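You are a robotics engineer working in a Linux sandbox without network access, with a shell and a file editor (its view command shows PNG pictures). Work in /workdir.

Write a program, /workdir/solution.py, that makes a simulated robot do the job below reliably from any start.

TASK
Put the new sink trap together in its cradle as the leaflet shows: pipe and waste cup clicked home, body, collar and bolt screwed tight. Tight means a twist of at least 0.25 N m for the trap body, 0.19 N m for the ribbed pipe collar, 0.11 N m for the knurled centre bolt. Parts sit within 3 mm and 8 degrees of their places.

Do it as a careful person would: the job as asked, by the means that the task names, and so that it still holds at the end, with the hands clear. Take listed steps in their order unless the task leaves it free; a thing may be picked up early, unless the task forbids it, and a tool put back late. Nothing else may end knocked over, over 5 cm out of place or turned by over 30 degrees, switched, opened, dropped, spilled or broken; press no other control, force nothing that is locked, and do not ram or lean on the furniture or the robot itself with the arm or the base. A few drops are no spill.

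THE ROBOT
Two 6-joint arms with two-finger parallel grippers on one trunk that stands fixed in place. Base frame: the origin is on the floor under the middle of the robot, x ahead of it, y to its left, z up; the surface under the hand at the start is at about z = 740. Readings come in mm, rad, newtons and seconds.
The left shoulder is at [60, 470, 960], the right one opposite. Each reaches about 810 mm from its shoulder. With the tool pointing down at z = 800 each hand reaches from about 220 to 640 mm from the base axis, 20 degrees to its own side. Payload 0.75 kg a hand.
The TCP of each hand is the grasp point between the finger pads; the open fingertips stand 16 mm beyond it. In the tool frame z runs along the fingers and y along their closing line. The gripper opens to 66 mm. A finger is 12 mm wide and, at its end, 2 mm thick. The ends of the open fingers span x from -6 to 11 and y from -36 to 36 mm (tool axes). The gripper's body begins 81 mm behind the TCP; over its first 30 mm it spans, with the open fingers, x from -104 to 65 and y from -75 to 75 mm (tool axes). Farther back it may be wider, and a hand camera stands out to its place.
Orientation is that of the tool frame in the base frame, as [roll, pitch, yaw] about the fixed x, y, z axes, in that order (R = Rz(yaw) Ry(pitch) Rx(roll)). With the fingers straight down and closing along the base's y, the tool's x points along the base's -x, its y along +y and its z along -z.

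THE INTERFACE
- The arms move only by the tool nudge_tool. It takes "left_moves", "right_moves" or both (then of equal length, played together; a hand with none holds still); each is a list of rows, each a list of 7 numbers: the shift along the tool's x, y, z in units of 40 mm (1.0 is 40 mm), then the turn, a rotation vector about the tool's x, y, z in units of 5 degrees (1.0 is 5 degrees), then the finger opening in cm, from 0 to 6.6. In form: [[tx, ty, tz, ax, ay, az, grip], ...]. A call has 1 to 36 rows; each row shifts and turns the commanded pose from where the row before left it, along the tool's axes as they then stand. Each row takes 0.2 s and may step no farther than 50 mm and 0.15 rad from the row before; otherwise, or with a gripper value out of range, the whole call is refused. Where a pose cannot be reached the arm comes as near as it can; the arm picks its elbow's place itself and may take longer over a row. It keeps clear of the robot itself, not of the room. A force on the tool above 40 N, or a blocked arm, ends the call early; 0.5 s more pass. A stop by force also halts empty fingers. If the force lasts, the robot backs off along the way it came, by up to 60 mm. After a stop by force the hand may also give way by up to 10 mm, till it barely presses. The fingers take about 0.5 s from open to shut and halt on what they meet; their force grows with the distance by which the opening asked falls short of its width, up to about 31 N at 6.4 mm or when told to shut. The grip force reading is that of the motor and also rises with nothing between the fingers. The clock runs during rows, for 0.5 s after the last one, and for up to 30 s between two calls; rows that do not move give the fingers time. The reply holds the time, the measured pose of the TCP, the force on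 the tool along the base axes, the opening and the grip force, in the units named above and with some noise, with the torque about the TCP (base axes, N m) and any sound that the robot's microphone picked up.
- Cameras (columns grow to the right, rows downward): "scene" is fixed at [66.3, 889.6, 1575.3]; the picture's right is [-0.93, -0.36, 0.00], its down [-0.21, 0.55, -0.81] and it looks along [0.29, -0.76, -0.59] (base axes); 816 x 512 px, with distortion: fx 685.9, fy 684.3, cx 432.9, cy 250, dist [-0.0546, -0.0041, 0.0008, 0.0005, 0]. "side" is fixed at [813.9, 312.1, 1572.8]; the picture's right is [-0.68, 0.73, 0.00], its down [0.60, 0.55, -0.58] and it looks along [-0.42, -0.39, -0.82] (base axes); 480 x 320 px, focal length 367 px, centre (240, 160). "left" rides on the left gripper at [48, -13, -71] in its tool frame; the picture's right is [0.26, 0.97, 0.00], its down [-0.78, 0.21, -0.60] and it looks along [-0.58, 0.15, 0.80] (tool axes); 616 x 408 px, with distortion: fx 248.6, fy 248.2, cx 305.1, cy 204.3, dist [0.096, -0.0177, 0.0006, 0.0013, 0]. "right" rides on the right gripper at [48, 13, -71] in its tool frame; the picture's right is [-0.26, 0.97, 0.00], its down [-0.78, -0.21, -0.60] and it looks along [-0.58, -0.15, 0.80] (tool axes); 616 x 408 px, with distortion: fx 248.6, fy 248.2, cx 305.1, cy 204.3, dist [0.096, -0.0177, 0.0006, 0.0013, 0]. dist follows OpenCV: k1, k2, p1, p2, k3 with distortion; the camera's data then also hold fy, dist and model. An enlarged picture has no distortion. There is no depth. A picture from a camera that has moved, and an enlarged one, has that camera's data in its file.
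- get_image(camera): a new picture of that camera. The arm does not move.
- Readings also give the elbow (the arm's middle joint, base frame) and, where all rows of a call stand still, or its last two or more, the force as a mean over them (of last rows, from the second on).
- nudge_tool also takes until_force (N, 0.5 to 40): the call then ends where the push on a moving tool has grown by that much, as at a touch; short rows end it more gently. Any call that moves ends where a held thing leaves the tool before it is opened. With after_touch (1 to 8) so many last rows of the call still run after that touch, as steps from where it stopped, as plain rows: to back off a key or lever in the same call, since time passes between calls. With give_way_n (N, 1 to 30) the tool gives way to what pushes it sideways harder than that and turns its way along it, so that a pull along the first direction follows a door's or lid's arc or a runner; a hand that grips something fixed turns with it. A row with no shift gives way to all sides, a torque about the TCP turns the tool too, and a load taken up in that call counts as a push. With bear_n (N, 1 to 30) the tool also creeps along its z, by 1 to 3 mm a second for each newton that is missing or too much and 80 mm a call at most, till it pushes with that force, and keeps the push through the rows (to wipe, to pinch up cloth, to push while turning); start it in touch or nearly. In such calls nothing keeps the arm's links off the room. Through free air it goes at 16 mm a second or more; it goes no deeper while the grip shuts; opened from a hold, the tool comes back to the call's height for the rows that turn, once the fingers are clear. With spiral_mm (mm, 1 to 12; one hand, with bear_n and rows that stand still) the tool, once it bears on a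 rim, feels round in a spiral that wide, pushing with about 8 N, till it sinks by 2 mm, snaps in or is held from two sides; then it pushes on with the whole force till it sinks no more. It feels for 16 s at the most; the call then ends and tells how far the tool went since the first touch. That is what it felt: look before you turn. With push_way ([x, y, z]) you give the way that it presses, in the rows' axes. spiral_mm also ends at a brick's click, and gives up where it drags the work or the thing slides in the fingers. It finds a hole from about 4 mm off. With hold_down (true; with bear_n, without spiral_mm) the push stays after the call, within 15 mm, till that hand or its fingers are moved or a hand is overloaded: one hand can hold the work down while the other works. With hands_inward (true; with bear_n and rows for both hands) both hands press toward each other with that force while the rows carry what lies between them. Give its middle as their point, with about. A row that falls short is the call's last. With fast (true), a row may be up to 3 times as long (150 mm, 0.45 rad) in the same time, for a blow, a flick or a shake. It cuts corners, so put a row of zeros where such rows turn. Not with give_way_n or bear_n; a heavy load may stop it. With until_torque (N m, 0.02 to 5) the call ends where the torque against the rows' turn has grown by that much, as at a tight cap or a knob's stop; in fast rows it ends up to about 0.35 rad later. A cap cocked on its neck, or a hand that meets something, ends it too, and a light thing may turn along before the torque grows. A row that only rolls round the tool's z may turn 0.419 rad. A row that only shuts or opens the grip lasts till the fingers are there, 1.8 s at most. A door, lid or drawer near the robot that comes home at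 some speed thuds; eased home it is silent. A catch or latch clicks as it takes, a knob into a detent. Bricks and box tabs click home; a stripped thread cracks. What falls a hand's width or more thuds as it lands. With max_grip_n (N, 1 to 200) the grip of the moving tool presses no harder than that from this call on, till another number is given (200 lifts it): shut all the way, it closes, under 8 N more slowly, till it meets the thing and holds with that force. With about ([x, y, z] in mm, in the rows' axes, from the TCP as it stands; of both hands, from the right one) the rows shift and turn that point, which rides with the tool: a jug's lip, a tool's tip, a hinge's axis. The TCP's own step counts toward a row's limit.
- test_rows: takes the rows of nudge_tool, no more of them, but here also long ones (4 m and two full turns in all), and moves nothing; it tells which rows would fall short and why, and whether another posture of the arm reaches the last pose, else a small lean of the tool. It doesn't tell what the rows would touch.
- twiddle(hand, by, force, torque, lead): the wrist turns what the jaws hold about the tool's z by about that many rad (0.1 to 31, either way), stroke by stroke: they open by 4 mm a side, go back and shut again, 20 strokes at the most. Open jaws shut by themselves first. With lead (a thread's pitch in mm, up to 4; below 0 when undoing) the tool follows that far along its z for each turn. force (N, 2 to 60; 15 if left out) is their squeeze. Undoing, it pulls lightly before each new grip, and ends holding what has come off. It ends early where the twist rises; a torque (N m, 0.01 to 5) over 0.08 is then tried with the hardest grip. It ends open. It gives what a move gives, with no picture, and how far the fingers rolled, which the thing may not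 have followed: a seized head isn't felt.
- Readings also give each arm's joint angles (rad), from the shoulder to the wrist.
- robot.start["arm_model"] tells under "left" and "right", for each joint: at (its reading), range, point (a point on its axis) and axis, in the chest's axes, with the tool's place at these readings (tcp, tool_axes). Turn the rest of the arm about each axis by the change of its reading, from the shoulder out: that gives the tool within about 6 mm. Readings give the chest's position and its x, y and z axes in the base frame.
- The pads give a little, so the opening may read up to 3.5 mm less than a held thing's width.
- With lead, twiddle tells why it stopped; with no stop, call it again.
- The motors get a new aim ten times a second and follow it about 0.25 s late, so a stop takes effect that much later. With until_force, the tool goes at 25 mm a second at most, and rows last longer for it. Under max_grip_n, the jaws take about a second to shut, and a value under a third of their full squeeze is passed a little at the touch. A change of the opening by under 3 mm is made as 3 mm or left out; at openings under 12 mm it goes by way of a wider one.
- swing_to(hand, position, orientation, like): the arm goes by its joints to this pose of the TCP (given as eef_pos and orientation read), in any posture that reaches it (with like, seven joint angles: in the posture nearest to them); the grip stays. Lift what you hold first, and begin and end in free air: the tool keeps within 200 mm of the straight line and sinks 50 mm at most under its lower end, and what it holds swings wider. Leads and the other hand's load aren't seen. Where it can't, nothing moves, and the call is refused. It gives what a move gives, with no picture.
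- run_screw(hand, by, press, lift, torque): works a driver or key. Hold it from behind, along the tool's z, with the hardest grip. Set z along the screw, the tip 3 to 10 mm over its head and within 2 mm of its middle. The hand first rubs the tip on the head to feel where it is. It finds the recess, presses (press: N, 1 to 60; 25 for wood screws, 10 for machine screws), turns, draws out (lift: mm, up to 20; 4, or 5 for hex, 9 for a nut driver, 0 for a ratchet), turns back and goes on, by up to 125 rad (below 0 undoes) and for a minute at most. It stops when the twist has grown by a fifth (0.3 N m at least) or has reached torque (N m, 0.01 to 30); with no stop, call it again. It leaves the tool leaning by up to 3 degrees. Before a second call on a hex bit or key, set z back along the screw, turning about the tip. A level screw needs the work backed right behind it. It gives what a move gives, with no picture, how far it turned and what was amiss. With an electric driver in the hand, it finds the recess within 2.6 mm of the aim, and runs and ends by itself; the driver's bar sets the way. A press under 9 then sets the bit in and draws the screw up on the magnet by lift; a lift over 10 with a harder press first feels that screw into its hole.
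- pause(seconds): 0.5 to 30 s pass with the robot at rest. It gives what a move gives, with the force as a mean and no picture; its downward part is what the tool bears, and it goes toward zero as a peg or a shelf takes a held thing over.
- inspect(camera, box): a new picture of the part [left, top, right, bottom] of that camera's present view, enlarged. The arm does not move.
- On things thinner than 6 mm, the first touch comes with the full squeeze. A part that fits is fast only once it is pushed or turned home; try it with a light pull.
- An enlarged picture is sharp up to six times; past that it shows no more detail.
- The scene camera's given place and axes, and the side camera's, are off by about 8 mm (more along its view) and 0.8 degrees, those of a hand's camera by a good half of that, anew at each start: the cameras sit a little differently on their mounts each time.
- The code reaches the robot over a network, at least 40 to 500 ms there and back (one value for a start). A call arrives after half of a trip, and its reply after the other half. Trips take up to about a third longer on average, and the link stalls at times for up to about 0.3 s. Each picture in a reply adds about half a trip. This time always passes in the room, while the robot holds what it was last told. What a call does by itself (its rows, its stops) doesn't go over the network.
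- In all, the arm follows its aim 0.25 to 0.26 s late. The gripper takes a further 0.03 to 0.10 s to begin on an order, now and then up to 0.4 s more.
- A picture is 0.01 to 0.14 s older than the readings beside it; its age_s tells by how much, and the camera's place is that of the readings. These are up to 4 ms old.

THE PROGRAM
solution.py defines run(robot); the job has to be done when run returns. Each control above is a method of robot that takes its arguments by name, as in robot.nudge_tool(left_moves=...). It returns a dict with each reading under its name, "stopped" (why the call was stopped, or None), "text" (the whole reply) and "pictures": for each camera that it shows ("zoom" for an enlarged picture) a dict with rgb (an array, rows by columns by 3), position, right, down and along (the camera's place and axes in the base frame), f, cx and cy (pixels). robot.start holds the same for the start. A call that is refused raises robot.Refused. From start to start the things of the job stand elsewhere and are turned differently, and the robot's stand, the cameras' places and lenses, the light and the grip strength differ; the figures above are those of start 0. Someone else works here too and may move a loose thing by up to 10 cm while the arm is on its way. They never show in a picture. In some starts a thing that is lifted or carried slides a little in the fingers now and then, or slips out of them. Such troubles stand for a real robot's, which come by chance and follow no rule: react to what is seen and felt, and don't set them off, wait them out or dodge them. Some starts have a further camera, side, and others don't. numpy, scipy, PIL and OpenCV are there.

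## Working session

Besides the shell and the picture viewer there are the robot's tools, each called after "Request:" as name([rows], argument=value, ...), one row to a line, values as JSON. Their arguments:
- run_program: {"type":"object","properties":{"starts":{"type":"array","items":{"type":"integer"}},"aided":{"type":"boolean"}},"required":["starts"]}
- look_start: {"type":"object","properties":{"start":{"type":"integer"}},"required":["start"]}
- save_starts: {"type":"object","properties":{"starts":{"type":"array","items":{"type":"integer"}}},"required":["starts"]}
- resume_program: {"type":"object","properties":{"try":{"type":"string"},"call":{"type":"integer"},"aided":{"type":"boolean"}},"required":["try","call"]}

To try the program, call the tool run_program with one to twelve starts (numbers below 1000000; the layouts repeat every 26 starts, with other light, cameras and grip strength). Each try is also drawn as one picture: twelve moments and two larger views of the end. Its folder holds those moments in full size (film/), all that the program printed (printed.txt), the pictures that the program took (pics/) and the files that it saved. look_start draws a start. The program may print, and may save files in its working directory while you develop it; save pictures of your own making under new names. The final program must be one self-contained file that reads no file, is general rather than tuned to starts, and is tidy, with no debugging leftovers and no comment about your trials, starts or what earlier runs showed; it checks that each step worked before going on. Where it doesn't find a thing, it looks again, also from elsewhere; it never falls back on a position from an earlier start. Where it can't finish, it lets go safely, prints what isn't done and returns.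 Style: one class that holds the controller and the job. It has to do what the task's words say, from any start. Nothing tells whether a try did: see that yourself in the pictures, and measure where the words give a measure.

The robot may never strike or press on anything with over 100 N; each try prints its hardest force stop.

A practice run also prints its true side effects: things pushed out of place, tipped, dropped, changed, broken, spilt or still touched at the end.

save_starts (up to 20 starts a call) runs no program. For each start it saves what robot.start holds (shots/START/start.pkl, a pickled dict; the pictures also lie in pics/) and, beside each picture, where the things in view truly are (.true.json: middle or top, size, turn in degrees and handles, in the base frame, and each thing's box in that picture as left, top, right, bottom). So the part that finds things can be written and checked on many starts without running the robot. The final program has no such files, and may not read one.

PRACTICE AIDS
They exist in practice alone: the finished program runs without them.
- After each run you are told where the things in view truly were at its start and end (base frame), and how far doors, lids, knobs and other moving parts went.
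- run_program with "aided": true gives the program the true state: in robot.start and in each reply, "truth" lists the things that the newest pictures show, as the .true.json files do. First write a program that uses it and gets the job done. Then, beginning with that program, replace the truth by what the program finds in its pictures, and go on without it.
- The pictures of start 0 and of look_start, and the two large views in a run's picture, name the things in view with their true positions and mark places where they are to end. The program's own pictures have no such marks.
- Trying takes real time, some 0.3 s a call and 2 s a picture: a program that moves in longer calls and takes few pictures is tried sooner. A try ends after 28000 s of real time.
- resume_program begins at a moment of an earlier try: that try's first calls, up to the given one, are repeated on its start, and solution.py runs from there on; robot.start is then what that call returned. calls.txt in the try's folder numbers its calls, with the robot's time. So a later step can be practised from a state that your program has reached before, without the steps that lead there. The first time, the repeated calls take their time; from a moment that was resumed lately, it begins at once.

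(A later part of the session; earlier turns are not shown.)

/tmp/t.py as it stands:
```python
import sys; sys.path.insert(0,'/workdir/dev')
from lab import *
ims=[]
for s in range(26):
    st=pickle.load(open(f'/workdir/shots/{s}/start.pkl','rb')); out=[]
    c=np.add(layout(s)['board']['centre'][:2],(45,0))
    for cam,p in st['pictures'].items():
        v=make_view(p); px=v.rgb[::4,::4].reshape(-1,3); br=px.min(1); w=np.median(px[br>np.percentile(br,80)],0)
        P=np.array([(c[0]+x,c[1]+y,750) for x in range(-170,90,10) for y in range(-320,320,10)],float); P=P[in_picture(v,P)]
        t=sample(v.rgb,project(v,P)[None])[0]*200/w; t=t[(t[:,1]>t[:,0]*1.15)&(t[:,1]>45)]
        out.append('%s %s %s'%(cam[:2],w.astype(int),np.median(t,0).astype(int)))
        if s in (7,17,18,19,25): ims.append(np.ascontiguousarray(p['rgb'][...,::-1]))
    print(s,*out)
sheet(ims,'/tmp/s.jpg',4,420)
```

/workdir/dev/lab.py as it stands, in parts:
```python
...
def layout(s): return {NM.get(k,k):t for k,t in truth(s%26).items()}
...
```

```bash
cd /workdir; cat src/f_control.py src/g_job.py
```

```text
# ---------------------------------------------------------------- the controller and the job

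class Setback(Exception):
    """A step didn't go as it should."""


class TrapFitter:
    """Puts the trap together. One Kalman filter holds where the parts and cameras are and how each arm's true pose
    differs from its readings; every picture feeds it. The parts that are in their places make up the 'trap'."""

    def __init__(self, robot):
        self.robot, self.reply = robot, robot.start
        self.cameras = [name for name in robot.start['pictures'] if name not in HANDS]
        self.first_views = {name: make_view(picture) for name, picture in robot.start['pictures'].items()}
        self.arms = {hand: Record(q=None, aim=None, sides=np.zeros(6), offsets=np.zeros(6), opening=OPEN, gap=OPEN,
                                  held=None) for hand in HANDS}
        self.solids = dict(SHAPES, board=BOARD, trap=BOWL)
        names = [(hand, piece) for hand in HANDS for piece in ('base', 'joints', 'tip')] + self.cameras + list(self.solids)
        self.slots = {name: slice(6 * i, 6 * i + 6) for i, name in enumerate(names)}
        self.doubt = np.zeros((6 * len(names), 6 * len(names)))
        self.frames = {}
        self.take_in(robot.start)
        for hand, arm in self.arms.items():
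            arm.aim = arm.q + slack(arm.q, 0)
            arm.given_mount = inverse(self.read_pose(hand)) @ self.first_views[hand].given
            arm.mount = self.true_mount(self.first_views[hand], arm)
            self.assume((hand, 'base'), SHOULDERS[hand], freedom((3, 3, 4), 0.5, 0.5))
            self.assume((hand, 'joints'), np.eye(4), np.diag((1, 0.7, 0.7, 2.6, 2.2, 2.6)) * DEG)
            self.assume((hand, 'tip'), np.eye(4), freedom(0.7, 0.5, 0.3))
        for camera in self.cameras:
            self.assume(camera, self.first_views[camera].given, freedom((8, 8, 15), 0.9, 0.9))
        for camera, view in self.first_views.items():
            self.label(view, camera)

    # -------- readings

    def read_pose(self, hand):
        axes = Rotation.from_euler('xyz', self.reply[hand + '_orientation']).as_matrix()
        return pose(self.reply[hand + '_eef_pos'], axes)

    def take_in(self, reply):
        """Keep a reply's readings. The joint angles are coarse, so the tool's pose sharpens them."""
        self.reply = reply
        for hand, arm in self.arms.items():
            q = np.delete(reply[hand + '_joint angles'], 2) * JOINT_SIGNS[hand]
            tool = SHOULDERS[hand] @ links(q)[6]
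            weight = np.repeat((1 / 0.1, 1 / 0.0015), 3)
            slopes = self.joint_leverage(SHOULDERS[hand], q, tool[:3, 3]) * weight[:, None]
            miss = difference(tool, self.read_pose(hand)) * weight
            q = q + np.linalg.solve(slopes.T @ slopes + np.eye(6) / 0.001 ** 2, slopes.T @ miss)
            if arm.q is not None:
                tip = self.slots[hand, 'tip']
                self.doubt[tip, tip] += freedom(0.3, 0.06, 0.06) ** 2 * min(1, norm(q - arm.q) / 0.5)
            arm.q, arm.gap = q, reply[hand + '_finger_gap']

    # -------- what is known of the arms and the things

    @staticmethod
    def true_mount(view, arm):
        """Where a hand's camera truly sits, from how it sees the open fingers."""
        view.pose = arm.given_mount
        found = fit(fingers(arm.gap), np.eye(4), [view], freedom(4.5, 0.35, 0.35))
        return inverse(found.pose) @ arm.given_mount

    @staticmethod
    def joint_leverage(base, q, about):
        return np.array([leverage(base @ frame, about)[:, 3:] @ axis for frame, (_, axis) in zip(links(q), JOINTS)]).T

    def assume(self, name, frame, loose):
        """Start afresh on something's pose, with so much freedom along its own axes."""
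        slot = self.slots[name]
        self.frames[name] = frame
        self.doubt[slot], self.doubt[:, slot] = 0, 0
        self.doubt[slot, slot] = loose @ loose.T

    def tool(self, hand, q=None):
        """The tool's true pose, now or at other joint readings."""
        arm = self.arms[hand]
        return self.frames[hand, 'base'] @ links((arm.q if q is None else q) + arm.offsets)[6] @ self.frames[hand, 'tip']

    def posture(self, hand, tools):
        """The joint readings at which the tool truly has these poses."""
        from_shoulder = inverse(self.frames[hand, 'base']) @ tools @ inverse(self.frames[hand, 'tip'])
        return postures(from_shoulder) - self.arms[hand].offsets

    def holder(self, name):
        return next((hand for hand, arm in self.arms.items() if arm.held == name), None)

    def where(self, name):
        hand = self.holder(name)
        return self.tool(hand) @ self.frames[name] if hand else self.frames[name]

    def things(self, but=()):
        """The trap and the other parts whose places are known."""
        return [name for name in self.solids if name in self.frames and name not in ('board', *but)]

    def corners(self, name):
        return carry(self.where(name), outer_points(self.solids[name]))

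    def loosen(self, name, shift, tilt, spin=0.0):
        """Allow for a thing having moved by about so many mm and degrees."""
        slot = self.slots[name]
        self.doubt[slot, slot] += freedom(shift, tilt, spin) ** 2

    def loosen_board(self, shift):
        """Allow for the board having slid by about so many mm, with all that lies on it."""
        slopes = np.zeros((len(self.doubt), 6))
        for name in ['board'] + self.things():
            if not self.holder(name):
                slopes[self.slots[name]] = inverse(leverage(self.frames[name], self.frames['board'][:3, 3]))
        slopes = slopes @ freedom((shift, shift, 0), 0, 0.15 * shift)
        self.doubt += slopes @ slopes.T

    def arm_slopes(self, hand, q, about):
        """How a point fixed to the hand depends on the filter's unknowns."""
        slopes, base = np.zeros((6, len(self.doubt))), self.frames[hand, 'base']
        slopes[:, self.slots[hand, 'base']] = leverage(base, about)
        slopes[:, self.slots[hand, 'joints']] = self.joint_leverage(base, q + self.arms[hand].offsets, about)
        slopes[:, self.slots[hand, 'tip']] = leverage(self.tool(hand, q), about)
        return slopes

    def slopes(self, name, view, about):
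        """How a thing's pose as a view sees it depends on the filter's unknowns."""
        slopes = np.zeros((6, len(self.doubt)))
        if view.camera in HANDS:
            slopes -= self.arm_slopes(view.camera, view.q[view.camera], about)
        else:
            slopes[:, self.slots[view.camera]] -= leverage(self.frames[view.camera], about)
        slopes[:, self.slots[name]] += leverage(self.seen_at(name, view), about)
        hand = self.holder(name)
        if hand:
            slopes += self.arm_slopes(hand, view.q[hand], about)
        return slopes

    def seen_at(self, name, view):
        hand = self.holder(name)
        return self.tool(hand, view.q[hand]) @ self.frames[name] if hand else self.frames[name]

    def amend(self, change):
        for name, slot in self.slots.items():
            if name[1:] == ('joints',):
                self.arms[name[0]].offsets += change[slot]
            elif name in self.frames:
                self.frames[name] = self.frames[name] @ pose(change[slot][:3], turn(change[slot][3:]))

    # -------- looking

    def label(self, view, camera):
        """Note with a view how the arms stood when it was taken."""
        view.camera = camera
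        view.q = {hand: arm.q for hand, arm in self.arms.items()}
        view.gaps = {hand: arm.gap for hand, arm in self.arms.items()}
        if camera in HANDS:
            tool = inverse(SHOULDERS[camera]) @ view.given @ inverse(self.arms[camera].given_mount)
            view.q[camera] = postures(tool)
        return self.orient(view)

    def orient(self, view):
        """Give a view its camera's pose as best known now."""
        camera = view.camera
        view.pose = self.tool(camera, view.q[camera]) @ self.arms[camera].mount if camera in HANDS else self.frames[camera]
        return view

    def look(self, camera, points=None, border=10):
        """A new picture; with points, enlarged to what lies within a border (mm) round them."""
        whole = Record(**vars(self.first_views[camera]))
        whole.q = {hand: arm.q for hand, arm in self.arms.items()}
        self.orient(whole)
        if points is not None and in_picture(whole, points).any():
            pixels = project(whole, points[(points - whole.pose[:3, 3]) @ whole.pose[:3, 2] > 10])
            margin = border / pixel_size(whole, points.mean(0))
            low, high = np.maximum(pixels.min(0) - margin, 0), np.minimum(pixels.max(0) + margin, whole.size)
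            half = whole.size * np.clip(((high - low) / whole.size).max(), 1 / 6, 1) / 2
            middle = np.clip((low + high) / 2, half, whole.size - half)
            if half[0] < 0.42 * whole.size[0]:
                box = [int(value) for value in (*(middle - half), *(middle + half))]
                return self.label(make_view(self.robot.inspect(camera=camera, box=box)['pictures']['zoom']), camera)
        return self.label(make_view(self.robot.get_image(camera=camera)['pictures'][camera]), camera)

    def arm_solids(self, view):
        """The robot, as far as it can hide things in a view."""
        solids = []
        for hand, arm in self.arms.items():
            pieces = hand_solids(hand, view.gaps[hand])
            solids += placed(pieces[:2] if hand == view.camera else pieces, self.tool(hand, view.q[hand]))
            frames = [self.frames[hand, 'base'] @ frame for frame in links(view.q[hand] + arm.offsets)]
            solids += placed([block((-35, -35, -30), (70, 35, 340), BLACK)], frames[1])
            solids += placed([block((-35, -35, -30), (35, 35, 320), BLACK)], frames[2])
        return solids

    def in_the_way(self, view, name):
        """What can hide a thing in a view."""
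        solids = self.arm_solids(view) + placed(FITTINGS, self.frames['board'])
        for other in self.things(but=[name]):
            solids += placed(self.solids[other], self.seen_at(other, view))
        return solids

    def compare(self, view, name):
        """Fit a thing to a view within what the filter allows."""
        solids, at, others = self.solids[name], self.seen_at(name, self.orient(view)), self.in_the_way(view, name)
        points = outline(placed(solids, at), view, 8, others).points
        about = points.mean(0) if len(points) else at[:3, 3]
        slopes = self.slopes(name, view, about)
        depth = np.r_[0.003 * (about - view.pose[:3, 3]), 0, 0, 0]
        floor = freedom(0.06 + 0.3 * pixel_size(view, about), *[0.06 if name == 'board' else 0.25] * 2) ** 2
        prior = slopes @ self.doubt @ slopes.T + floor + np.outer(depth, depth)
        found = fit(solids, at, [view], np.linalg.cholesky(prior), carry(inverse(at), about), others)
        found.prior, found.gain = prior, self.doubt @ slopes.T @ np.linalg.inv(prior)
        return found

    def see(self, view, name, least=0.45):
        """Whether a view shows a thing about where it is believed to be; if so, the filter learns from that."""
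        found = self.compare(view, name)
        if found.score < least or found.count < 25 or found.strain > 40:
            return False
        self.amend(found.gain @ found.change)
        self.doubt -= found.gain @ (found.prior - found.spread) @ found.gain.T
        self.doubt = (self.doubt + self.doubt.T) / 2
        return True

    # -------- moving

    def play(self, hand, aims, **options):
        """Send the motors through these aims. True if nothing stopped them."""
        arm = self.arms[hand]
        stations = [links(arm.aim)[6]]
        for goal in links(aims)[6]:
            change = difference(stations[-1], goal)
            count = int(max(norm(change[:3]) / 45, norm(change[3:]) / 0.14)) + 1
            stations += [moved(stations[-1], change * k / count, stations[-1][:3, 3]) for k in range(1, count + 1)]
        steps = inverse(np.array(stations[:-1])) @ np.array(stations[1:])
        rows = [[*(step[:3, 3] / 40), *(turn_vector(step) / (5 * DEG)), arm.opening / 10] for step in steps]
        for chunk in np.array_split(np.array(rows), -(-len(rows) // 36)):
            self.take_in(self.robot.nudge_tool(**{hand + '_moves': chunk.tolist()}, **options))
            if self.reply['stopped']:
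                arm.aim, arm.sides = arm.q + slack(arm.q, 0), np.zeros(6)
                return False
        arm.aim = aims[-1]
        return True

    def follow(self, hand, path, rest=1, relax=False, **options):
        """Lead the joints through free air along a path, with their sag and friction made up for. Relaxed, they
        then stay where they are; otherwise they go on precisely, but creep."""
        arm = self.arms[hand]
        path = np.concatenate([path] + [path[-1:]] * (rest + 2 * relax))
        sides = []
        for step in np.diff(path, axis=0, prepend=[arm.q]):
            arm.sides = np.clip(arm.sides + step / 0.0005, -1, 1)
            sides.append(arm.sides)
        if relax:
            arm.sides = sides[-1] = np.zeros(6)
        if not self.play(hand, path + slack(path, np.array(sides)), **options):
            return False
        arm.aim = arm.q + slack(arm.q, arm.sides)
        return np.abs(arm.q - path[-1]).max() < 0.1

    def bear(self, hand, tools, presses, **options):
        """Lead the tool through poses while it presses straight down with so many newtons at each."""
        arm, aims, last = self.arms[hand], [], self.arms[hand].q
        for q, press in zip(self.posture(hand, tools), presses + np.zeros(len(tools))):
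            grip = carry(self.tool(hand, q), (3, 0, 8))
            lever = self.joint_leverage(self.frames[hand, 'base'], q + arm.offsets, grip)[2] / 1000
            arm.sides, last = np.clip(arm.sides + (q - last) / 0.002, -1, 1), q
            aims.append(q + slack(q, arm.sides) - press * lever / STIFFNESS)
        return self.play(hand, np.array(aims), **options)

    def glide(self, hand, goal, step=10.0, **options):
        """Go straight to a pose, by so many mm a row."""
        path = self.posture(hand, straight(self.tool(hand), goal, step))
        if leeway(path).min() < -0.12:
            raise Setback('a pose is out of reach')
        return self.follow(hand, path, **options)

    def settle(self, hand, goal, within=1.0, tries=4):
        """Close in on a pose till the tool is there within so many mm."""
        for _ in range(tries):
            miss = difference(self.tool(hand), goal)
            if norm(miss[:2]) < within and abs(miss[2]) < 1.5 * within and norm(miss[3:]) < 1.5 * DEG:
                return True
            self.glide(hand, goal, rest=2)
        return False

    def set_fingers(self, hand, opening, force=200):
        arm = self.arms[hand]
        arm.opening = float(np.clip(opening, 0, OPEN))
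        self.play(hand, arm.aim[None], max_grip_n=force)

    # -------- keeping clear

    def obstacles(self, but=()):
        solids = placed(BOARD + FITTINGS + SURROUNDINGS, self.frames['board'])
        for name in self.things(but):
            if not self.holder(name):
                solids += placed(self.solids[name], self.frames[name])
        return solids

    def arm_balls(self, hand, q, gap=None, load=True):
        """Balls that cover the hand, what it holds and the forearm, at each of some postures."""
        arm = self.arms[hand]
        balls = hand_balls(hand, arm.gap if gap is None else gap)
        if arm.held and load:
            points = carry(self.frames[arm.held], outer_points(SHAPES[arm.held]))
            balls = np.r_[balls, np.c_[points, np.ones(len(points))]]
        forearm = self.frames[hand, 'base'] @ links(q + arm.offsets)[2]
        return np.concatenate([balls_at(self.tool(hand, q), balls),
                               balls_at(forearm, np.array([(0, 0, z, 36) for z in range(0, 300, 55)]))], -2)

    def room(self, hand, q):
        """How far each of the arm's balls is from the things, and lastly the arm from the other, at some postures."""
        balls = self.arm_balls(hand, q)
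        other = self.arm_balls(OTHER[hand], self.arms[OTHER[hand]].q)
        large, other = balls[:, balls[0, :, 3] > 3, None], other[other[:, 3] > 3]
        apart = norm(large[..., :3] - other[:, :3]) - large[..., 3] - other[:, 3] - 25
        return np.c_[clearance(balls, self.obstacles()), apart.min((-1, -2))]

    def awkwardness(self, hand, tools, gap, solids, least=1.5):
        """What speaks against each of some poses of the tool; infinite where it is out of reach or hits a solid."""
        q = self.posture(hand, tools)
        costs = np.full(q.shape[:-1], np.inf)
        within = leeway(q) > 0
        if within.any():
            q = q[within]
            gaps = clearance(self.arm_balls(hand, q, gap, load=False), solids, 16.0)
            strain = np.maximum(0.45 - np.minimum(q - LOWEST, HIGHEST - q), 0)
            costs[within] = np.where(gaps.min(1) > least, 0, np.inf) + 0.4 * np.exp(-gaps / 3).sum(1) \
                + 8 * (strain ** 2).sum(1) + 0.04 * q[:, 3] ** 2 + 0.04 * q[:, 5] ** 2
        return costs

    def travel(self, hand, goal, **options):
        """Go to a pose by a way that keeps clear of everything."""
        arm = self.arms[hand]
        start, end = arm.q, self.posture(hand, goal)
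        ends = self.room(hand, np.array([start, end]))

        def raised(q, up, back):
            tool = self.tool(hand, q)
            inward = unit((SHOULDERS[hand][:3, 3] - tool[:3, 3]) * (1, 1, 0))
            return np.clip(self.posture(hand, shifted(tool, up * Z + back * inward)), LOWEST, HIGHEST)

        def route(corners):
            path = []
            for a, b in zip(corners, corners[1:]):
                tools = links(np.linspace(a, b, 12))[6][:, :3, 3]
                count = int(max(norm(np.diff(tools, axis=0)).sum() / 26, np.abs(b - a).max() / 0.1)) + 1
                path.append(np.linspace(a, b, count + 1)[1:])
            return np.concatenate(path)

        lifts = ((0, 0), (50, 0), (100, 0), (170, 20), (250, 50), (60, 100), (160, 150), (280, 180))
        routes = sorted((route([start] + [raised(q, *lift) for q, lift in zip((start, end), pair) if any(lift)] + [end])
                         for pair in itertools.product(lifts, lifts)), key=len)
        best, best_path = -np.inf, None
        for path in routes:
            places = self.tool(hand, np.r_[[start], path])[:, :3, 3]
            wanted = np.minimum(30, np.minimum(ends[0] + 0.2 * norm(places[1:] - places[0])[:, None],
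                                               ends[1] + 0.2 * norm(places[1:] - places[-1])[:, None]))
            spare = (self.room(hand, path) - wanted).min()
            if spare > best:
                best, best_path = spare, path
            if best > -1:
                break
        if best < -6:
            raise Setback('there is no free way for the arm')
        if not self.follow(hand, best_path, **options):
            raise Setback('the arm was held up on its way')

    # -------- finding things

    def face(self, hand, point, distance, steepness):
        """Bring a hand's camera to where it sees a point clear of the fingers, from about so far and so steeply."""
        azimuths, steep, far = np.meshgrid(AZIMUTHS, steepness + np.arange(-20, 21, 10) * DEG, (1, 0.8, 1.25))
        axes = tool_axes(azimuths, np.pi / 2 - steep - 14 * DEG)
        sight = np.stack([np.cos(azimuths) * np.cos(steep), np.sin(azimuths) * np.cos(steep), -np.sin(steep)], -1)
        tools = shifted(axes, point - distance * far[..., None] * sight - (axes @ self.arms[hand].mount)[..., :3, 3])
        costs = self.awkwardness(hand, tools, OPEN, self.obstacles(), least=14) + 8 * (steep - steepness) ** 2 \
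            + 10 * np.log(far) ** 2 + wrap(azimuths - heading(point - SHOULDERS[hand][:3, 3])) ** 2
        if np.isinf(costs.min()):
            raise Setback('there is no place to look from')
        self.arms[hand].opening = OPEN
        self.travel(hand, tools[np.unravel_index(costs.argmin(), costs.shape)], relax=True)

    def find_board(self):
        """Find the board by its colour, and from it how the cameras truly stand."""
        views = [self.first_views[camera] for camera in self.cameras]
        self.assume('board', teal_board(views), freedom((25, 25, 0), 0, 2))
        for view in views + [self.first_views[hand] for hand in HANDS]:
            self.see(view, 'board', 0.35)

    def overview(self):
        """Pictures that show the board and the table round it, piece by piece."""
        views = []
        for x in (-150, 70):
            for hand, side in zip(HANDS, (1, -1)):
                self.face(hand, carry(self.frames['board'], (x, 220 * side, 0)), 400, (70 if x < 0 else 55) * DEG)
                whole = self.look(hand)
                self.see(whole, 'board', 0.35)
                views.append(whole)
                for y in (110, 340):
                    area = carry(self.frames['board'], np.add((x, y * side, 20), SQUARE * 115))
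                    views.append(self.look(hand, area, 20))
        return views
```

```bash
cd /workdir; cat dev/lab.py dev/common.py dev/bundle.py dev/last.sh dev/sheet.py dev/t.py; cat old/lab1.py; cat old/src1/g_job.py
```

```text
"""Development helpers: a subclass with logging."""
from common import *
import re,traceback
NM={'red bowl seal':'seal','blue pipe washer':'washer','black waste gasket':'gasket','trap bowl':'trap','trap body':'body','tail pipe':'pipe','ribbed pipe collar':'collar','waste cup':'cup','waste flange':'flange','knurled centre bolt':'bolt','domed stopper':'stopper','teal trap board':'board'}
def layout(s): return {NM.get(k,k):t for k,t in truth(s%26).items()}
class Lab(TrapFitter):
    n=0; pictures=True; calls=0
    def log(self,*a): print('%4d %5.0f'%(self.calls,self.reply['t']),*a,flush=True)
    def rel(self,T): return carry(inverse(self.frames['board']),T[:3,3]).round(1)
    def compare(self,view,name):
        self.last=f=super().compare(view,name); return f
    def see(self,view,name,*a,**k):
        ok=super().see(view,name,*a,**k); f=self.last; T=self.where(name)
        self.log('  see' if ok else '  MISS',name,view.camera,'%.2f n%d st%.1f'%(f.score,f.count,f.strain),'at',T[:3,3].round(1) if name=='board' else self.rel(T),'tilt',(T[:2,2]/DEG).round(1),'yaw %.1f'%(heading(T[:3,0])/DEG) if name in('body','board','trap') else '','#%d'%(self.n+1))
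        self.shot(view,[name],('' if ok else 'MISS ')+name); return ok
    def shot(self,view,names,text=''):
        self.n+=1
        if not self.pictures: return
        self.orient(view); im=draw(view,[placed(self.solids[n],self.seen_at(n,view)) for n in names],self.in_the_way(view,names[0]),text=' '*12+text,spacing=7)
        cv2.imwrite('dbg_%03d.jpg'%self.n,im)
    def take_in(self,reply):
        super().take_in(reply)
        if reply is not self.robot.start:
            self.calls+=1; extra=[l for l in reply['text'].split('\n') if l and not l.startswith(('left_','right_','t:','chest','left joints','right joints','stops so far'))]
            if extra: self.log('  !',*extra)
    def look(self,*a,**k):
        self.calls+=1; return super().look(*a,**k)
    def state(self):
        d={k:v for k,v in vars(self).items() if k not in('robot','last')}
        for v in d['first_views'].values(): v.cache={}
        return d
    def save(self,path,**more): pickle.dump(dict(self.state(),**more),open(path,'wb'))
    @classmethod
    def resume(cls,robot,path):
        L=cls.__new__(cls); vars(L).update(pickle.load(open(path,'rb'))); L.robot=robot or Record(start=None); return L
import sys,json,glob,pickle,os,time
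import numpy as np, cv2
sys.path.insert(0,'/workdir/dev')
from sheet import sheet
def load_src(g):
    text=''.join(open(f).read() for f in sorted(glob.glob('/workdir/src/*.py')))
    path='/tmp/all_src_%d.py'%os.getuid()
    if not os.path.exists(path) or open(path).read()!=text: open(path,'w').write(text)
    exec(compile(text,path,'exec'),g)
load_src(globals())
np.set_printoptions(precision=2,suppress=True,linewidth=160)
def load(png):
    j=json.load(open(png[:-4]+'.json')); j['rgb']=cv2.imread(png)[...,::-1]; v=make_view(j); v.name=png; return v
def truth(s):
    d={}
    for f in glob.glob(f'/workdir/shots/{s}/pics/*.true.json'):
        for t in json.load(open(f))['things']: d[t['name']]=t
    return d
def draw(v,groups,others=(),scale=1,text='',spacing=4):
    im=cv2.resize(v.rgb[...,::-1].astype(np.uint8),None,fx=scale,fy=scale,interpolation=cv2.INTER_CUBIC)
    cols=[(255,0,255),(0,255,0),(0,160,255),(255,255,0),(0,0,255),(255,100,0),(0,255,255)]
    for k,s in enumerate(groups):
        e=outline(s,v,spacing,others)
        for p in e.pixels: cv2.circle(im,tuple(int(x*16) for x in (p+.5)*scale-.5),14,cols[k%7],-1,cv2.LINE_AA,4)
    if text: cv2.putText(im,text,(4,16),0,.5,(0,255,255),1)
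    return im
CAMN={h:pose([48,-12.8*s,-71],Rotation.from_matrix(np.array([[.256*s,.967,0],[-.776,.205*s,-.597],[-.577,.153*s,.802]]).T).as_matrix()) for h,s in(('left',1),('right',-1))}
from common import *
def bundle(fn,p,psig,groups,iters=8,widths=(.9,.7,.5,.4,.3,.25,.2,.2),verbose=True,spacing=1.2):
    """groups: Record(pose,loose,centre,views=[(view,arg)],others)"""
    p=np.array(p,float); p0=p.copy(); psig=np.array(psig,float)*np.ones(len(p)); free=np.nonzero(psig>0)[0]
    for g in groups:
        if not hasattr(g,'base'): g.base=g.pose; 
        g.about=carry(g.base,g.centre)
        g.state=np.linalg.lstsq(g.loose,np.r_[carry(g.pose,g.centre)-g.about,turn_vector(g.pose[:3,:3]@g.base[:3,:3].T)],rcond=1e-6)[0]
    for it in range(iters):
        w=widths[min(it,len(widths)-1)]; n=len(free); N=n+6*len(groups)
        H=np.eye(N); b=np.r_[-(p-p0)[free]/psig[free],np.concatenate([-g.state for g in groups])]
        for gi,g in enumerate(groups):
            g.pose=moved(g.base,g.loose@g.state,g.about); pivot=carry(g.pose,g.centre); sc=[]; rs=[]
            for v,arg in g.views:
                oth=getattr(v,'others',())
                size=pixel_size(v,getattr(g,'near',pivot)); e=outline(placed(fn(p,arg),g.pose),v,spacing,oth)
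                if len(e.points)<5: continue
                J=np.zeros((len(e.points),n))
                for k,i in enumerate(free):
                    for eps in (1e-4,-1e-4,1e-6,-1e-6):
                        q=p.copy(); q[i]+=eps; e2=outline(placed(fn(q,arg),g.pose),v,spacing,oth)
                        if len(e2.points)==len(e.points) and np.abs(e2.points-e.points).max()<.05:
                            J[:,k]=((e2.pixels-e.pixels)*e.across).sum(1)/eps*psig[i]; break
                step=max(.8,.55*w/size); st,sl=edge_strength(v,e,step,6)
                l,m,r=sl[:,:-2],sl[:,1:-1],sl[:,2:]; peak=(m>=l)&(m>r)
                where=np.arange(-5,6)+np.where(peak,(l-r)/np.minimum(2*(l-2*m+r),-1e-6),0)
                votes=peak*st[:,1:-1]*np.sqrt(m/(sl.max(1,keepdims=True)+1e-6))*np.exp(-.5*(where/1.6)**2); pk=votes.argmax(1); rows=np.arange(len(pk))
                t=votes[rows,pk]; d=where[rows,pk]
                A=np.c_[J,(motion(v,e,pivot)*e.across[...,None]).sum(1)@g.loose]/step
                idx=np.r_[np.arange(n),n+6*gi+np.arange(6)]
                H[np.ix_(idx,idx)]+=A.T@(A*t[:,None]); b[idx]+=A.T@(t*d)
                sc.append(t.mean()); rs.append(np.sqrt((t*d*d).sum()/t.sum())*step)
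            g.score=np.mean(sc); g.rms=np.mean(rs)
        x=np.linalg.solve(H,b); p[free]+=x[:n]*psig[free]
        for gi,g in enumerate(groups): g.state=g.state+x[n+6*gi:n+6*gi+6]; g.pose=moved(g.base,g.loose@g.state,g.about)
    sd=np.zeros(len(p)); sd[free]=np.sqrt(np.diag(np.linalg.inv(H))[:n])*psig[free]
    if verbose: print('p',p,'\nsd',sd,'\nscore',np.array([g.score for g in groups]),'\nrms',np.array([g.rms for g in groups]))
    return p
#!/bin/bash
# usage: last.sh cols width  -> sheet of the newest run's dbg pictures
d=$(ls -d /workdir/runs/* | tail -1); python /workdir/dev/sheet.py /tmp/s.jpg ${1:-4} ${2:-420} $d/dbg_*.jpg; echo $d; tail -${3:-1} $d/calls.txt
import sys,cv2,numpy as np
def sheet(files,out,cols=3,w=616):
    ims=[cv2.imread(f) if isinstance(f,str) else f for f in files]
    ims=[cv2.resize(i,(w,int(i.shape[0]*w/i.shape[1])),interpolation=cv2.INTER_AREA) for i in ims]
    h=max(i.shape[0] for i in ims); rows=(len(ims)+cols-1)//cols
    W=np.zeros((rows*h,cols*w,3),np.uint8)
    for k,i in enumerate(ims):
        if isinstance(files[k],str): cv2.putText(i,files[k].split('/')[-1][:-4],(4,14),0,.5,(0,255,255),1)
        W[k//cols*h:k//cols*h+i.shape[0],k%cols*w:k%cols*w+w]=i
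    cv2.imwrite(out,W)
if __name__=='__main__': sheet(sys.argv[4:],sys.argv[1],int(sys.argv[2]),int(sys.argv[3]))
from lab import *
L=Lab.resume(None,'seal4')
for n in ('body','collar','bolt'):
  for h in HANDS: print(n,h); L.arc(h,n,L.seat(n))
L.plan('left','body')
"""Development helpers: an aided subclass with logging."""
from common import *
from t_kin0 import NM
class Lab(TrapFitter):
    def __init__(self,robot):
        self.n=0; self.truth={}
        super().__init__(robot)
        self.note_truth(robot.start)
    def note_truth(self,r):
        for t in r.get('truth') or []: self.truth[NM.get(t['name'],t['name'])]=t
    def seed(self,s=None):
        tr={NM.get(k,k):t for k,t in truth(s).items()} if s is not None else {}
        tr.update(self.truth)
        c=tr['teal trap board']['centre']; self.board=pose((c[0]+45,c[1],750))
        for n in SHAPES:
            t=tr[n]
            if t['tilt']>3: 
                self.assume(n,pose((*t['centre'][:2],t['centre'][2]-7)),freedom(4,12,0)); continue
            T=pose([*t['centre'][:2],759 if n in RAILS else 750],turn(Z*t['yaw']*DEG*(n=='body')))
            self.assume(n,T@pose((-14.5,0,0)) if n=='body' else T,freedom((.5,.5,.1),.1,2*(n=='body')))
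        flat=[n for n in SHAPES if tr[n]['tilt']<=3]
        for c,v in self.first_views.items():
            for k in range(2):
                P=self.doubt.copy(); r=self.see_board(v,flat,.35)
                if k==0: self.doubt=P
            print('register',c,'%.2f'%r.score,end='; ')
    def shot(self,view,names,text=''):
        self.orient(view); im=draw(view,[placed(self.shape(n),self.seen_at(n,view)) for n in names],self.in_the_way(view,names),text=text,spacing=7)
        self.n+=1; cv2.imwrite('dbg_%03d.jpg'%self.n,im)
    def state(self): return {k:v for k,v in vars(self).items() if k not in('robot',)}
    def plan(self,h,name,tilt=None):
        a,b=self.pick_costs(h,name,self.frames[name]),self.fit_costs(h,name)
        c=a.min(1)+b.min(1)+.5*(TILTS-.6)**2; i=np.argmin(c) if tilt is None else np.argmin(abs(TILTS-tilt*DEG))
        print('plan',h,name,'tilt %d'%round(TILTS[i]/DEG),'costs',a.min(1)[i].round(2),b.min(1)[i].round(2),'az',AZIMUTHS[a[i].argmin()]/DEG,AZIMUTHS[b[i].argmin()]/DEG)
        G=self.grips(name)[i]; return G[a[i].argmin()],G[b[i].argmin()]
    def pts(self,name): return carry(self.where(name),outer_points(SHAPES[name]))
    def loosen(self,name,shift,tilt,spin=0):
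        s=self.slots[name]; self.doubt[s,s]+=freedom(shift,tilt,spin)**2
    def rep(self,v,name,tag='',least=.45):
        r=self.see(v,name,least); T=self.where(name)
        print('  see',name,tag,v.camera,'%.2f n%d st%.1f'%(r.score,r.count,r.strain),'at',(T[:3,3]-self.board[:3,3]).round(1),'tilt',(T[:2,2]/DEG).round(1),'yaw %.0f'%(heading(T[:3,0])/DEG) if name=='body' else '')
        return r
    def near(self,h,name,G):
        self.arms[h].opening=min(OPEN,PARTS[name].width+16)
        self.travel(h,self.stand_off(self.frames[name]@G),rest=2)
        self.loosen(name,(1,1,.1),.1)
        v=self.look(h,self.pts(name)); self.rep(v,name,'near'); self.shot(v,[name],'near')
        T=self.frames[name]@G; self.glide(h,T,8,rest=2); self.settle(h,T,1.2)
    def hold(self,h,name,shift=1.5,tilt=3):
        self.assume(name,inverse(self.tool(h))@self.frames[name],freedom(shift,tilt,3*(name=='body'))); self.arms[h].held=name
    def drop(self,h,shift=1.5,tilt=3):
        name=self.arms[h].held; T=self.where(name); self.arms[h].held=None; self.assume(name,T,freedom(shift,tilt,3*(name=='body')))
    def say(self,h,tag=''):
        r=self.reply; extra=[l for l in r['text'].split('\n') if not l.startswith(('left_','right_','t:','chest','left joints','right joints'))]
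        print('  >',tag,'t',r['t'],'gap',r[h+'_finger_gap'],'gf',r[h+'_grip_force'],'F',r[h+'_contact_force'],'Tq',r[h+'_ft_torque'],'tcp',(self.tool(h)[:3,3]-self.board[:3,3]).round(1),*extra)
    def park(self,h): self.travel(h,pose((280,400*(1 if h=='left' else -1),1030))@tool_axes(0,.1),relax=True)
    def watch(self,h,P,dist=230,elev=12):
        """put the camera of hand h where it sees P from the side"""
        az=AZIMUTHS[:,None]; tl=np.array([30,40,50])*DEG; R=tool_axes(az,tl)
        eye=P-dist*np.stack([np.cos(az)*np.cos(elev*DEG),np.sin(az)*np.cos(elev*DEG),-np.sin(elev*DEG)+0*az],-1)
        T=shifted(R,eye-(R@self.arms[h].mount)[...,:3,3]); c=self.awkwardness(h,T,66,self.obstacles())+(wrap(az-heading(P-SHOULDERS[h][:3,3])))**2+(tl-(54-elev-16)*DEG)**2*3
        self.travel(h,T[np.unravel_index(c.argmin(),c.shape)],relax=True)
    def save(self,tag): pickle.dump(self.state(),open(f'/workdir/dev/state_{tag}.pkl','wb')); print('saved',tag,self.reply['t'])
    @classmethod
    def resume(cls,robot,tag):
        L=cls.__new__(cls); vars(L).update(pickle.load(open(f'/workdir/dev/state_{tag}.pkl','rb'))); L.robot=robot; return L
    def both(self,cam,names,text='',least=.45):
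        v=self.look(cam,np.concatenate([self.pts(n) for n in names]))
        r=[self.rep(v,n,text,least) for n in names]; self.shot(v,names,text); return r
    def pick(self,h,name,G,force=200):
        self.near(h,name,G); self.set_fingers(h,0,force); self.hold(h,name); self.say(h,'shut')
        self.glide(h,shifted(self.tool(h),30*Z)); self.both(h,[name],'lift')
    def goal(self,h,at,az):
        F=self.frames[self.arms[h].held]; T=at@inverse(F)
        return turned(T,wrap(az-heading(T[:3,2]))*at[:3,2],at[:3,3])
    def arc(self,h,name,at,tilt=None,gap=None):
        G=at@self.grips(name); G=turned(G,-heading(at[:3,0])*Z,at[:3,3])
        c=self.awkwardness(h,G,gap or min(66,PARTS[name].width+14),self.obstacles([name]))
        k=np.argsort(wrap(AZIMUTHS-heading(at[:3,3]-SHOULDERS[h][:3,3])))
        for i in range(len(TILTS)):
            ok=np.isfinite(c[i,k])
            if ok.any(): print('   tilt %2d'%round(TILTS[i]/DEG),''.join('.' if not np.isfinite(x) else str(min(9,int(x*2))) for x in c[i,k]),'from az %.0f'%(wrap(AZIMUTHS[k[0]])/DEG))
    def lower(self,h,to,press,step=2,**o):
        T=self.tool(h); P=straight(T,to,step); P=np.concatenate([P,P[-1:],P[-1:],P[-1:],P[-1:]]); pr=np.r_[np.zeros(len(P)-4),press/3,press*2/3,press,press]
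        return self.bear(h,P,pr,**o)
    def swing_about(self,h,name,angle,press,pitch=3,step=6,**o):
        T=self.tool(h); at=self.where(name); n=int(abs(angle)/step)+1; a=np.r_[0,np.linspace(0,angle,n+1)[1:]]
        P=np.array([shifted(turned(T,x*DEG*Z,at[:3,3]),pitch*x/360*Z) for x in a])
        return self.bear(h,P,press,**o)
    def regrip(self,h,name,az,tilt,force=200):
        """open, swing back to az, shut"""
        arm=self.arms[h]; at=self.where(name); self.bear(h,self.tool(h)[None],0); self.drop(h,1,1.5)
        self.set_fingers(h,PARTS[name].width+14); T=self.tool(h)
        a0=heading(T[:3,2]); t0=np.pi-lean(T); n=int(abs(wrap(az-a0))/DEG/7)+1; p=PARTS[name]
        P=pose(at[:3,3]+p.height*Z)@tool_axes(a0+np.linspace(0,wrap(az-a0),n+1)[1:],np.linspace(t0,tilt,n+1)[1:])@pose((-3,0,-p.depth))
        arm.aim=arm.q+slack(arm.q,arm.sides); self.follow(h,self.posture(h,P),rest=2)
    def stroke(self,h,name,angle,press,parts,limit,pitch=3,**o):
        T=self.tool(h); at=self.where(name); log=[]; self.bear(h,T[None],press)
        for a in np.array_split(np.linspace(0,angle,int(abs(angle)/6)+2)[1:],parts):
            ok=self.bear(h,np.array([shifted(turned(T,x*DEG*Z,at[:3,3]),pitch*x/360*Z) for x in a]),press,**o)
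            log.append(self.reply[h+'_ft_torque'][2])
            if not ok or 'ound' in self.reply['text']: self.say(h)
            if log[-1]>limit or not ok: break
        print('  stroke %.0f'%(wrap(heading(self.tool(h)[:3,2])-heading(T[:3,2]))/DEG),log,end=' '); return log[-1]>limit
    def screw(self,h,o,name,base,hi,lo,tilt,limit,pitch=3,press=4,force=200,fine=0,most=20,look=3):
        """the part sits on its thread's start, held; anchored on base's axis"""
        arm=self.arms[h]; p=PARTS[name]; z=self.where(name)[2,3]; yaw=heading(self.where(name)[:3,0]); total=0
        for k in range(most):
            axis=lambda: np.r_[carry(self.frames[base],(0,0,z-self.frames[base][2,3]))[:2],z]
            self.bear(h,self.tool(h)[None],0); arm.held=None; self.set_fingers(h,p.width+14)
            self.assume(name,pose(axis(),turn(yaw*Z)),freedom((.7,.7,1),.4,15*(name=='body')))
            T=self.tool(h); a0=heading(T[:3,2]); t0=np.pi-lean(T); n=int(abs(wrap(hi*DEG-a0))/DEG/7)+1
            P=pose(axis()+p.height*Z)@tool_axes(a0+np.linspace(0,wrap(hi*DEG-a0),n+1)[1:],np.linspace(t0,tilt*DEG,n+1)[1:])@pose((-3,0,-p.depth))
            arm.aim=arm.q+slack(arm.q,arm.sides); self.follow(h,self.posture(h,P),rest=2)
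            if k%look==0 or (k and tight):
                self.loosen(base,(.5,.5,.1),.1); r=self.both(o,[base,name])[1]
                if r.good: z=self.frames[name][2,3]; yaw=heading(self.frames[name][:3,0])
            if k and tight: return True
            self.set_fingers(h,0,force); T=self.tool(h); log=[]; self.bear(h,T[None],press); at=axis()
            for a in np.array_split(np.linspace(0,lo-hi,int(abs(lo-hi)/5)+2)[1:],6 if k>=fine else 1):
                ok=self.bear(h,np.array([shifted(turned(T,x*DEG*Z,at),pitch*x/360*Z) for x in a]),press)
                log.append(self.reply[h+'_ft_torque'][2])
                if not ok or 'ound' in self.reply['text']: self.say(h)
                tight=log[-1]>limit
                if tight or not ok: break
            d=wrap(heading(self.tool(h)[:3,2])-heading(T[:3,2])); yaw+=d; z+=pitch*d/2/np.pi; total+=d
            print('  stroke %d total %.0f'%(k,total/DEG),log,'gap',arm.gap,'dz %.1f'%(self.tool(h)[2,3]-T[2,3]))
    def top(self,base,h): return pose(carry(self.frames[base],(0,0,h)))
    def bring(self,h,o,name,base,hgt,az,above=10):
        self.travel(h,self.goal(h,self.top(base,hgt+above+8),az),rest=2); self.loosen(base,(.5,.5,.1),.1); self.loosen(name,1,3)
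        self.both(h,[name,base]); self.both(o,[name,base])
        print(' settled',self.settle(h,self.goal(h,self.top(base,hgt+3),az),.7,6),(self.where(name)[:3,3]-self.top(base,hgt)[:3,3]).round(1))
    def push(self,h,name,forces):
        for f in forces:
            T=self.tool(h); self.bear(h,np.array([T,T,T]),f); self.say(h,'push %d part z %.1f'%(f,self.where(name)[2,3]-750))
    def let_go(self,h,name,extra=14):
        self.bear(h,np.array([self.tool(h)]*2),0); self.drop(h,1,1.5); self.set_fingers(h,min(66,self.arms[h].gap+extra)); arm=self.arms[h]; arm.aim=arm.q+slack(arm.q,0)
        self.glide(h,self.stand_off(self.tool(h)))
    def press(self,h,name,forces,sink=1.5):
        T=shifted(self.tool(h),-sink*Z)
        for f in forces:
            self.bear(h,np.array([T,T]),f); self.say(h,'push %d part z %.1f'%(f,self.where(name)[2,3]-750))
            if 'heard' in self.reply['text']: break
        self.bear(h,np.array([T,T]),np.array([f/2,1]))

    # -------- taking parts

    @staticmethod
    def grips(name):
        """Poses of the tool that grip a part across its axis, in the part's frame, by tilt and azimuth."""
        part = PARTS[name]
        return pose(part.height * Z) @ tool_axes(AZIMUTHS, TILTS[:, None]) @ pose((-3, 0, -part.depth))

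    @staticmethod
    def stand_off(tools):
        """Where the tool waits and looks before it closes in."""
        return shifted(tools, 45 * unit(Z - tools[..., :3, 2]))

    def pick_costs(self, hand, name, at):
        solids = self.obstacles([name]) + placed(SHAPES[name], at)
        tools, gap = at @ self.grips(name), min(OPEN, PARTS[name].width + 16)
        return 0.5 * self.awkwardness(hand, tools, PARTS[name].width, self.obstacles([name])) + sum(
            weight * self.awkwardness(hand, poses, gap, solids)
            for weight, poses in ((0.5, tools), (0.2, self.stand_off(tools)), (0.2, shifted(tools, 30 * Z))))

    def fit_costs(self, hand, name):
        solids = self.obstacles([name])
        tools, gap = self.seat(name) @ self.grips(name), min(OPEN, PARTS[name].width + 10)
        return sum(weight * self.awkwardness(hand, shifted(tools, rise * Z), gap, solids)
                   for weight, rise in ((0.7, 0), (0.7, PARTS[name].way + 10)))

    def seat(self, name):
        return pose(self.board[:3, 3] + PARTS[name].seat * Z)
```

View /workdir/start0/pics/000_scene.png

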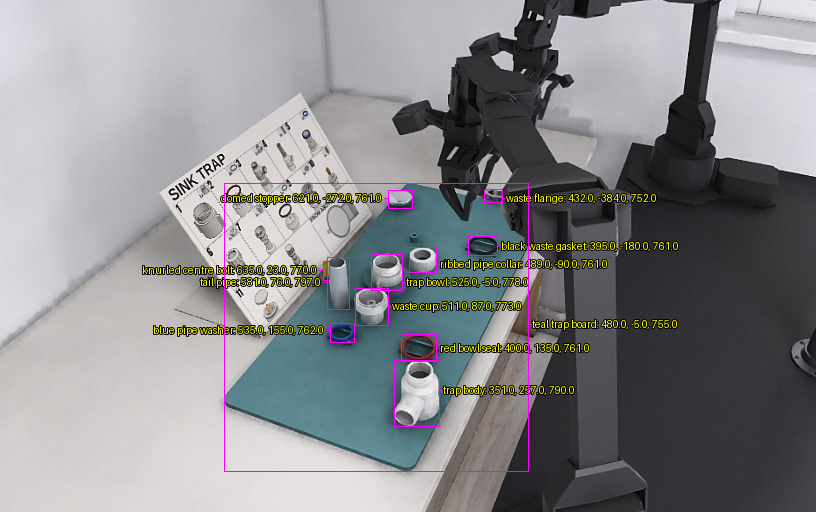

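```bash
cd /workdir/dev; cat > /tmp/t.py <<'E'
import sys; sys.path.insert(0,'/workdir/dev')
from lab import *
for s in range(26):
    t=layout(s); c=np.array(t['board']['centre'])+(45,0,0)
    print('%2d (%3d,%4d)'%(s,c[0],c[1]),' '.join('%s(%d,%d%s)'%(n[:4],t[n]['centre'][0]-c[0],t[n]['centre'][1]-c[1],(' T%d'%t[n]['tilt'] if t[n]['tilt']>3 else '')+(' y%d'%t[n]['yaw'] if n=='body' else '')) if n in t else n+'?' for n in ('body','pipe','collar','cup','flange','bolt','stopper')), 'yaw',t['board']['yaw'])
E
python /tmp/t.py
```

```text
 0 (525,  -5) body(-174,262 y91) pipe(56,81) coll(-36,-85) cup(-14,92) flan(-93,-379 T16) bolt(110,28) stop(96,-267) yaw -90.0
 1 (525,  45) body(-13,263 y124) pipe(96,174) coll(-33,-94) cup(-186,-54) flan(-72,-365 T30) bolt(79,-71) stop(59,-271) yaw -90.0
 2 (525,  -5) body(-140,303 y50) pipe(2,97) coll(-16,-88) cup(-199,-65) flan(-217,-266 T25) bolt(83,-57) stop(52,-212) yaw -90.0
 3 (525,  -5) body(-62,336 y76) pipe(39,327) coll(-219,-225 T18) cup(-107,-269) flan(-14,-239) bolt(91,-10) stop(68,-297) yaw -90.0
 4 (475,  45) body(-106,370 T15 y-142) pipe(97,83) coll(-164,250) cup(-52,-337) flan(-6,-194) bolt(95,165) stop(88,-93) yaw -90.0
 5 (525,  -5) body(-167,291 y111) pipe(67,39) coll(-21,-190) cup(-194,-4) flan(-76,-322) bolt(89,-215) stop(68,-333) yaw -90.0
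 6 (525,-105) body(-100,416 T93 y47) pipe(73,224) coll(-184,11) cup(-141,-103) flan(-68,-273) bolt(90,-135) stop(88,-1) yaw -90.0
 7 (475,-105) body(-182,267 y-122) pipe(71,347) coll(-91,9) cup(-8,-120) flan(-114,-364 T29) bolt(76,2) stop(69,-312) yaw -90.0
 8 (525,  45) body(-179,347 y142) pipe(80,73) coll(-216,-198 T21) cup(-146,-320) flan(-18,-326) bolt(18,-171) stop(85,-148) yaw -90.0
 9 (525,  -5) body(-179,314 y147) pipe(1,95) coll(-215,83 T22) cup(-150,-41) flan(-9,-364 T30) bolt(111,75) stop(72,-115) yaw -90.0
10 (525,  95) body(-191,285 y3) pipe(95,163) coll(-118,44) cup(-201,-43) flan(-80,-328) bolt(62,-88) stop(79,44) yaw -90.0
11 (525,  -5) body(-168,276 y81) pipe(90,151) coll(-184,-55) cup(-47,-163) flan(-217,-317 T25) bolt(55,74) stop(80,-229) yaw -90.0
12 (525,  95) body(-148,30 y24) pipe(101,14) coll(-217,232 T20) cup(-209,-148) flan(-77,-336) bolt(98,113) stop(11,-200) yaw -90.0
13 (525,  95) body(-184,279 y27) pipe(79,26) coll(-23,-175) cup(-209,-147) flan(-124,-351) bolt(72,-141) stop(75,-314) yaw -90.0
14 (525, -55) body(-193,317 y125) pipe(45,239) coll(-94,28) cup(-121,215) flan(-200,-274) bolt(94,-86) stop(69,-300) yaw -90.0
15 (525,  -5) body(-29,326 y54) pipe(88,294) coll(-81,-52) cup(-193,-73) flan(-72,-332) bolt(107,-109) stop(83,-316) yaw -90.0
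16 (525,  -5) body(-72,244 y106) pipe(37,94) coll(-203,118) cup(-172,-17) flan(-176,-271) bolt(58,-96) stop(60,-170) yaw -90.0
17 (475,-155) body(-41,337 y9) pipe(79,122) coll(-89,61) cup(-191,234) flan(-84,-381 T12) bolt(82,53) stop(41,-176) yaw -90.0
18 (525,  95) body(-163,279 y116) pipe(60,256) coll(-74,-86) cup(-176,-51) flan(-91,-324) bolt(27,-185) stop(1,-294) yaw -90.0
19 (525,  95) body(-189,245 y-1) pipe(61,35) coll(-99,-17) cup(-5,-329) flan(-122,-311) bolt(51,-50) stop(97,-196) yaw -90.0
20 (525,  45) body(-194,256 y-93) pipe(64,158) coll(-47,312) cup(-85,-53) flan(-98,-310) bolt(73,-29) stop(10,-213) yaw -90.0
21 (525, -55) body(-9,350 y-42) pipe(6,221) coll(-98,15) cup(-199,-48) flan(-93,-329) bolt(112,-76) stop(17,-97) yaw -90.0
22 (525,  -5) body(-160,309 y-166) pipe(104,272) coll(-215,205 T22) cup(-9,-254) flan(-143,-69) bolt(3,-326) stop(73,-126) yaw -90.0
23 (525,  45) body(-92,334 y127) pipe(7,331) coll(0,240) cup(-41,-396 T74) flan(-76,-251) bolt(55,31) stop(56,-295) yaw -90.0
24 (525,-105) body(-101,340 y-112) pipe(13,341) coll(-221,120 T17) cup(-100,33) flan(-16,-119) bolt(80,-42) stop(101,-135) yaw -90.0
25 (475,  95) body(-44,341 y-4) pipe(77,251) coll(-16,-106) cup(-14,84) flan(-49,-284) bolt(78,-281) stop(68,-214) yaw -90.0
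```

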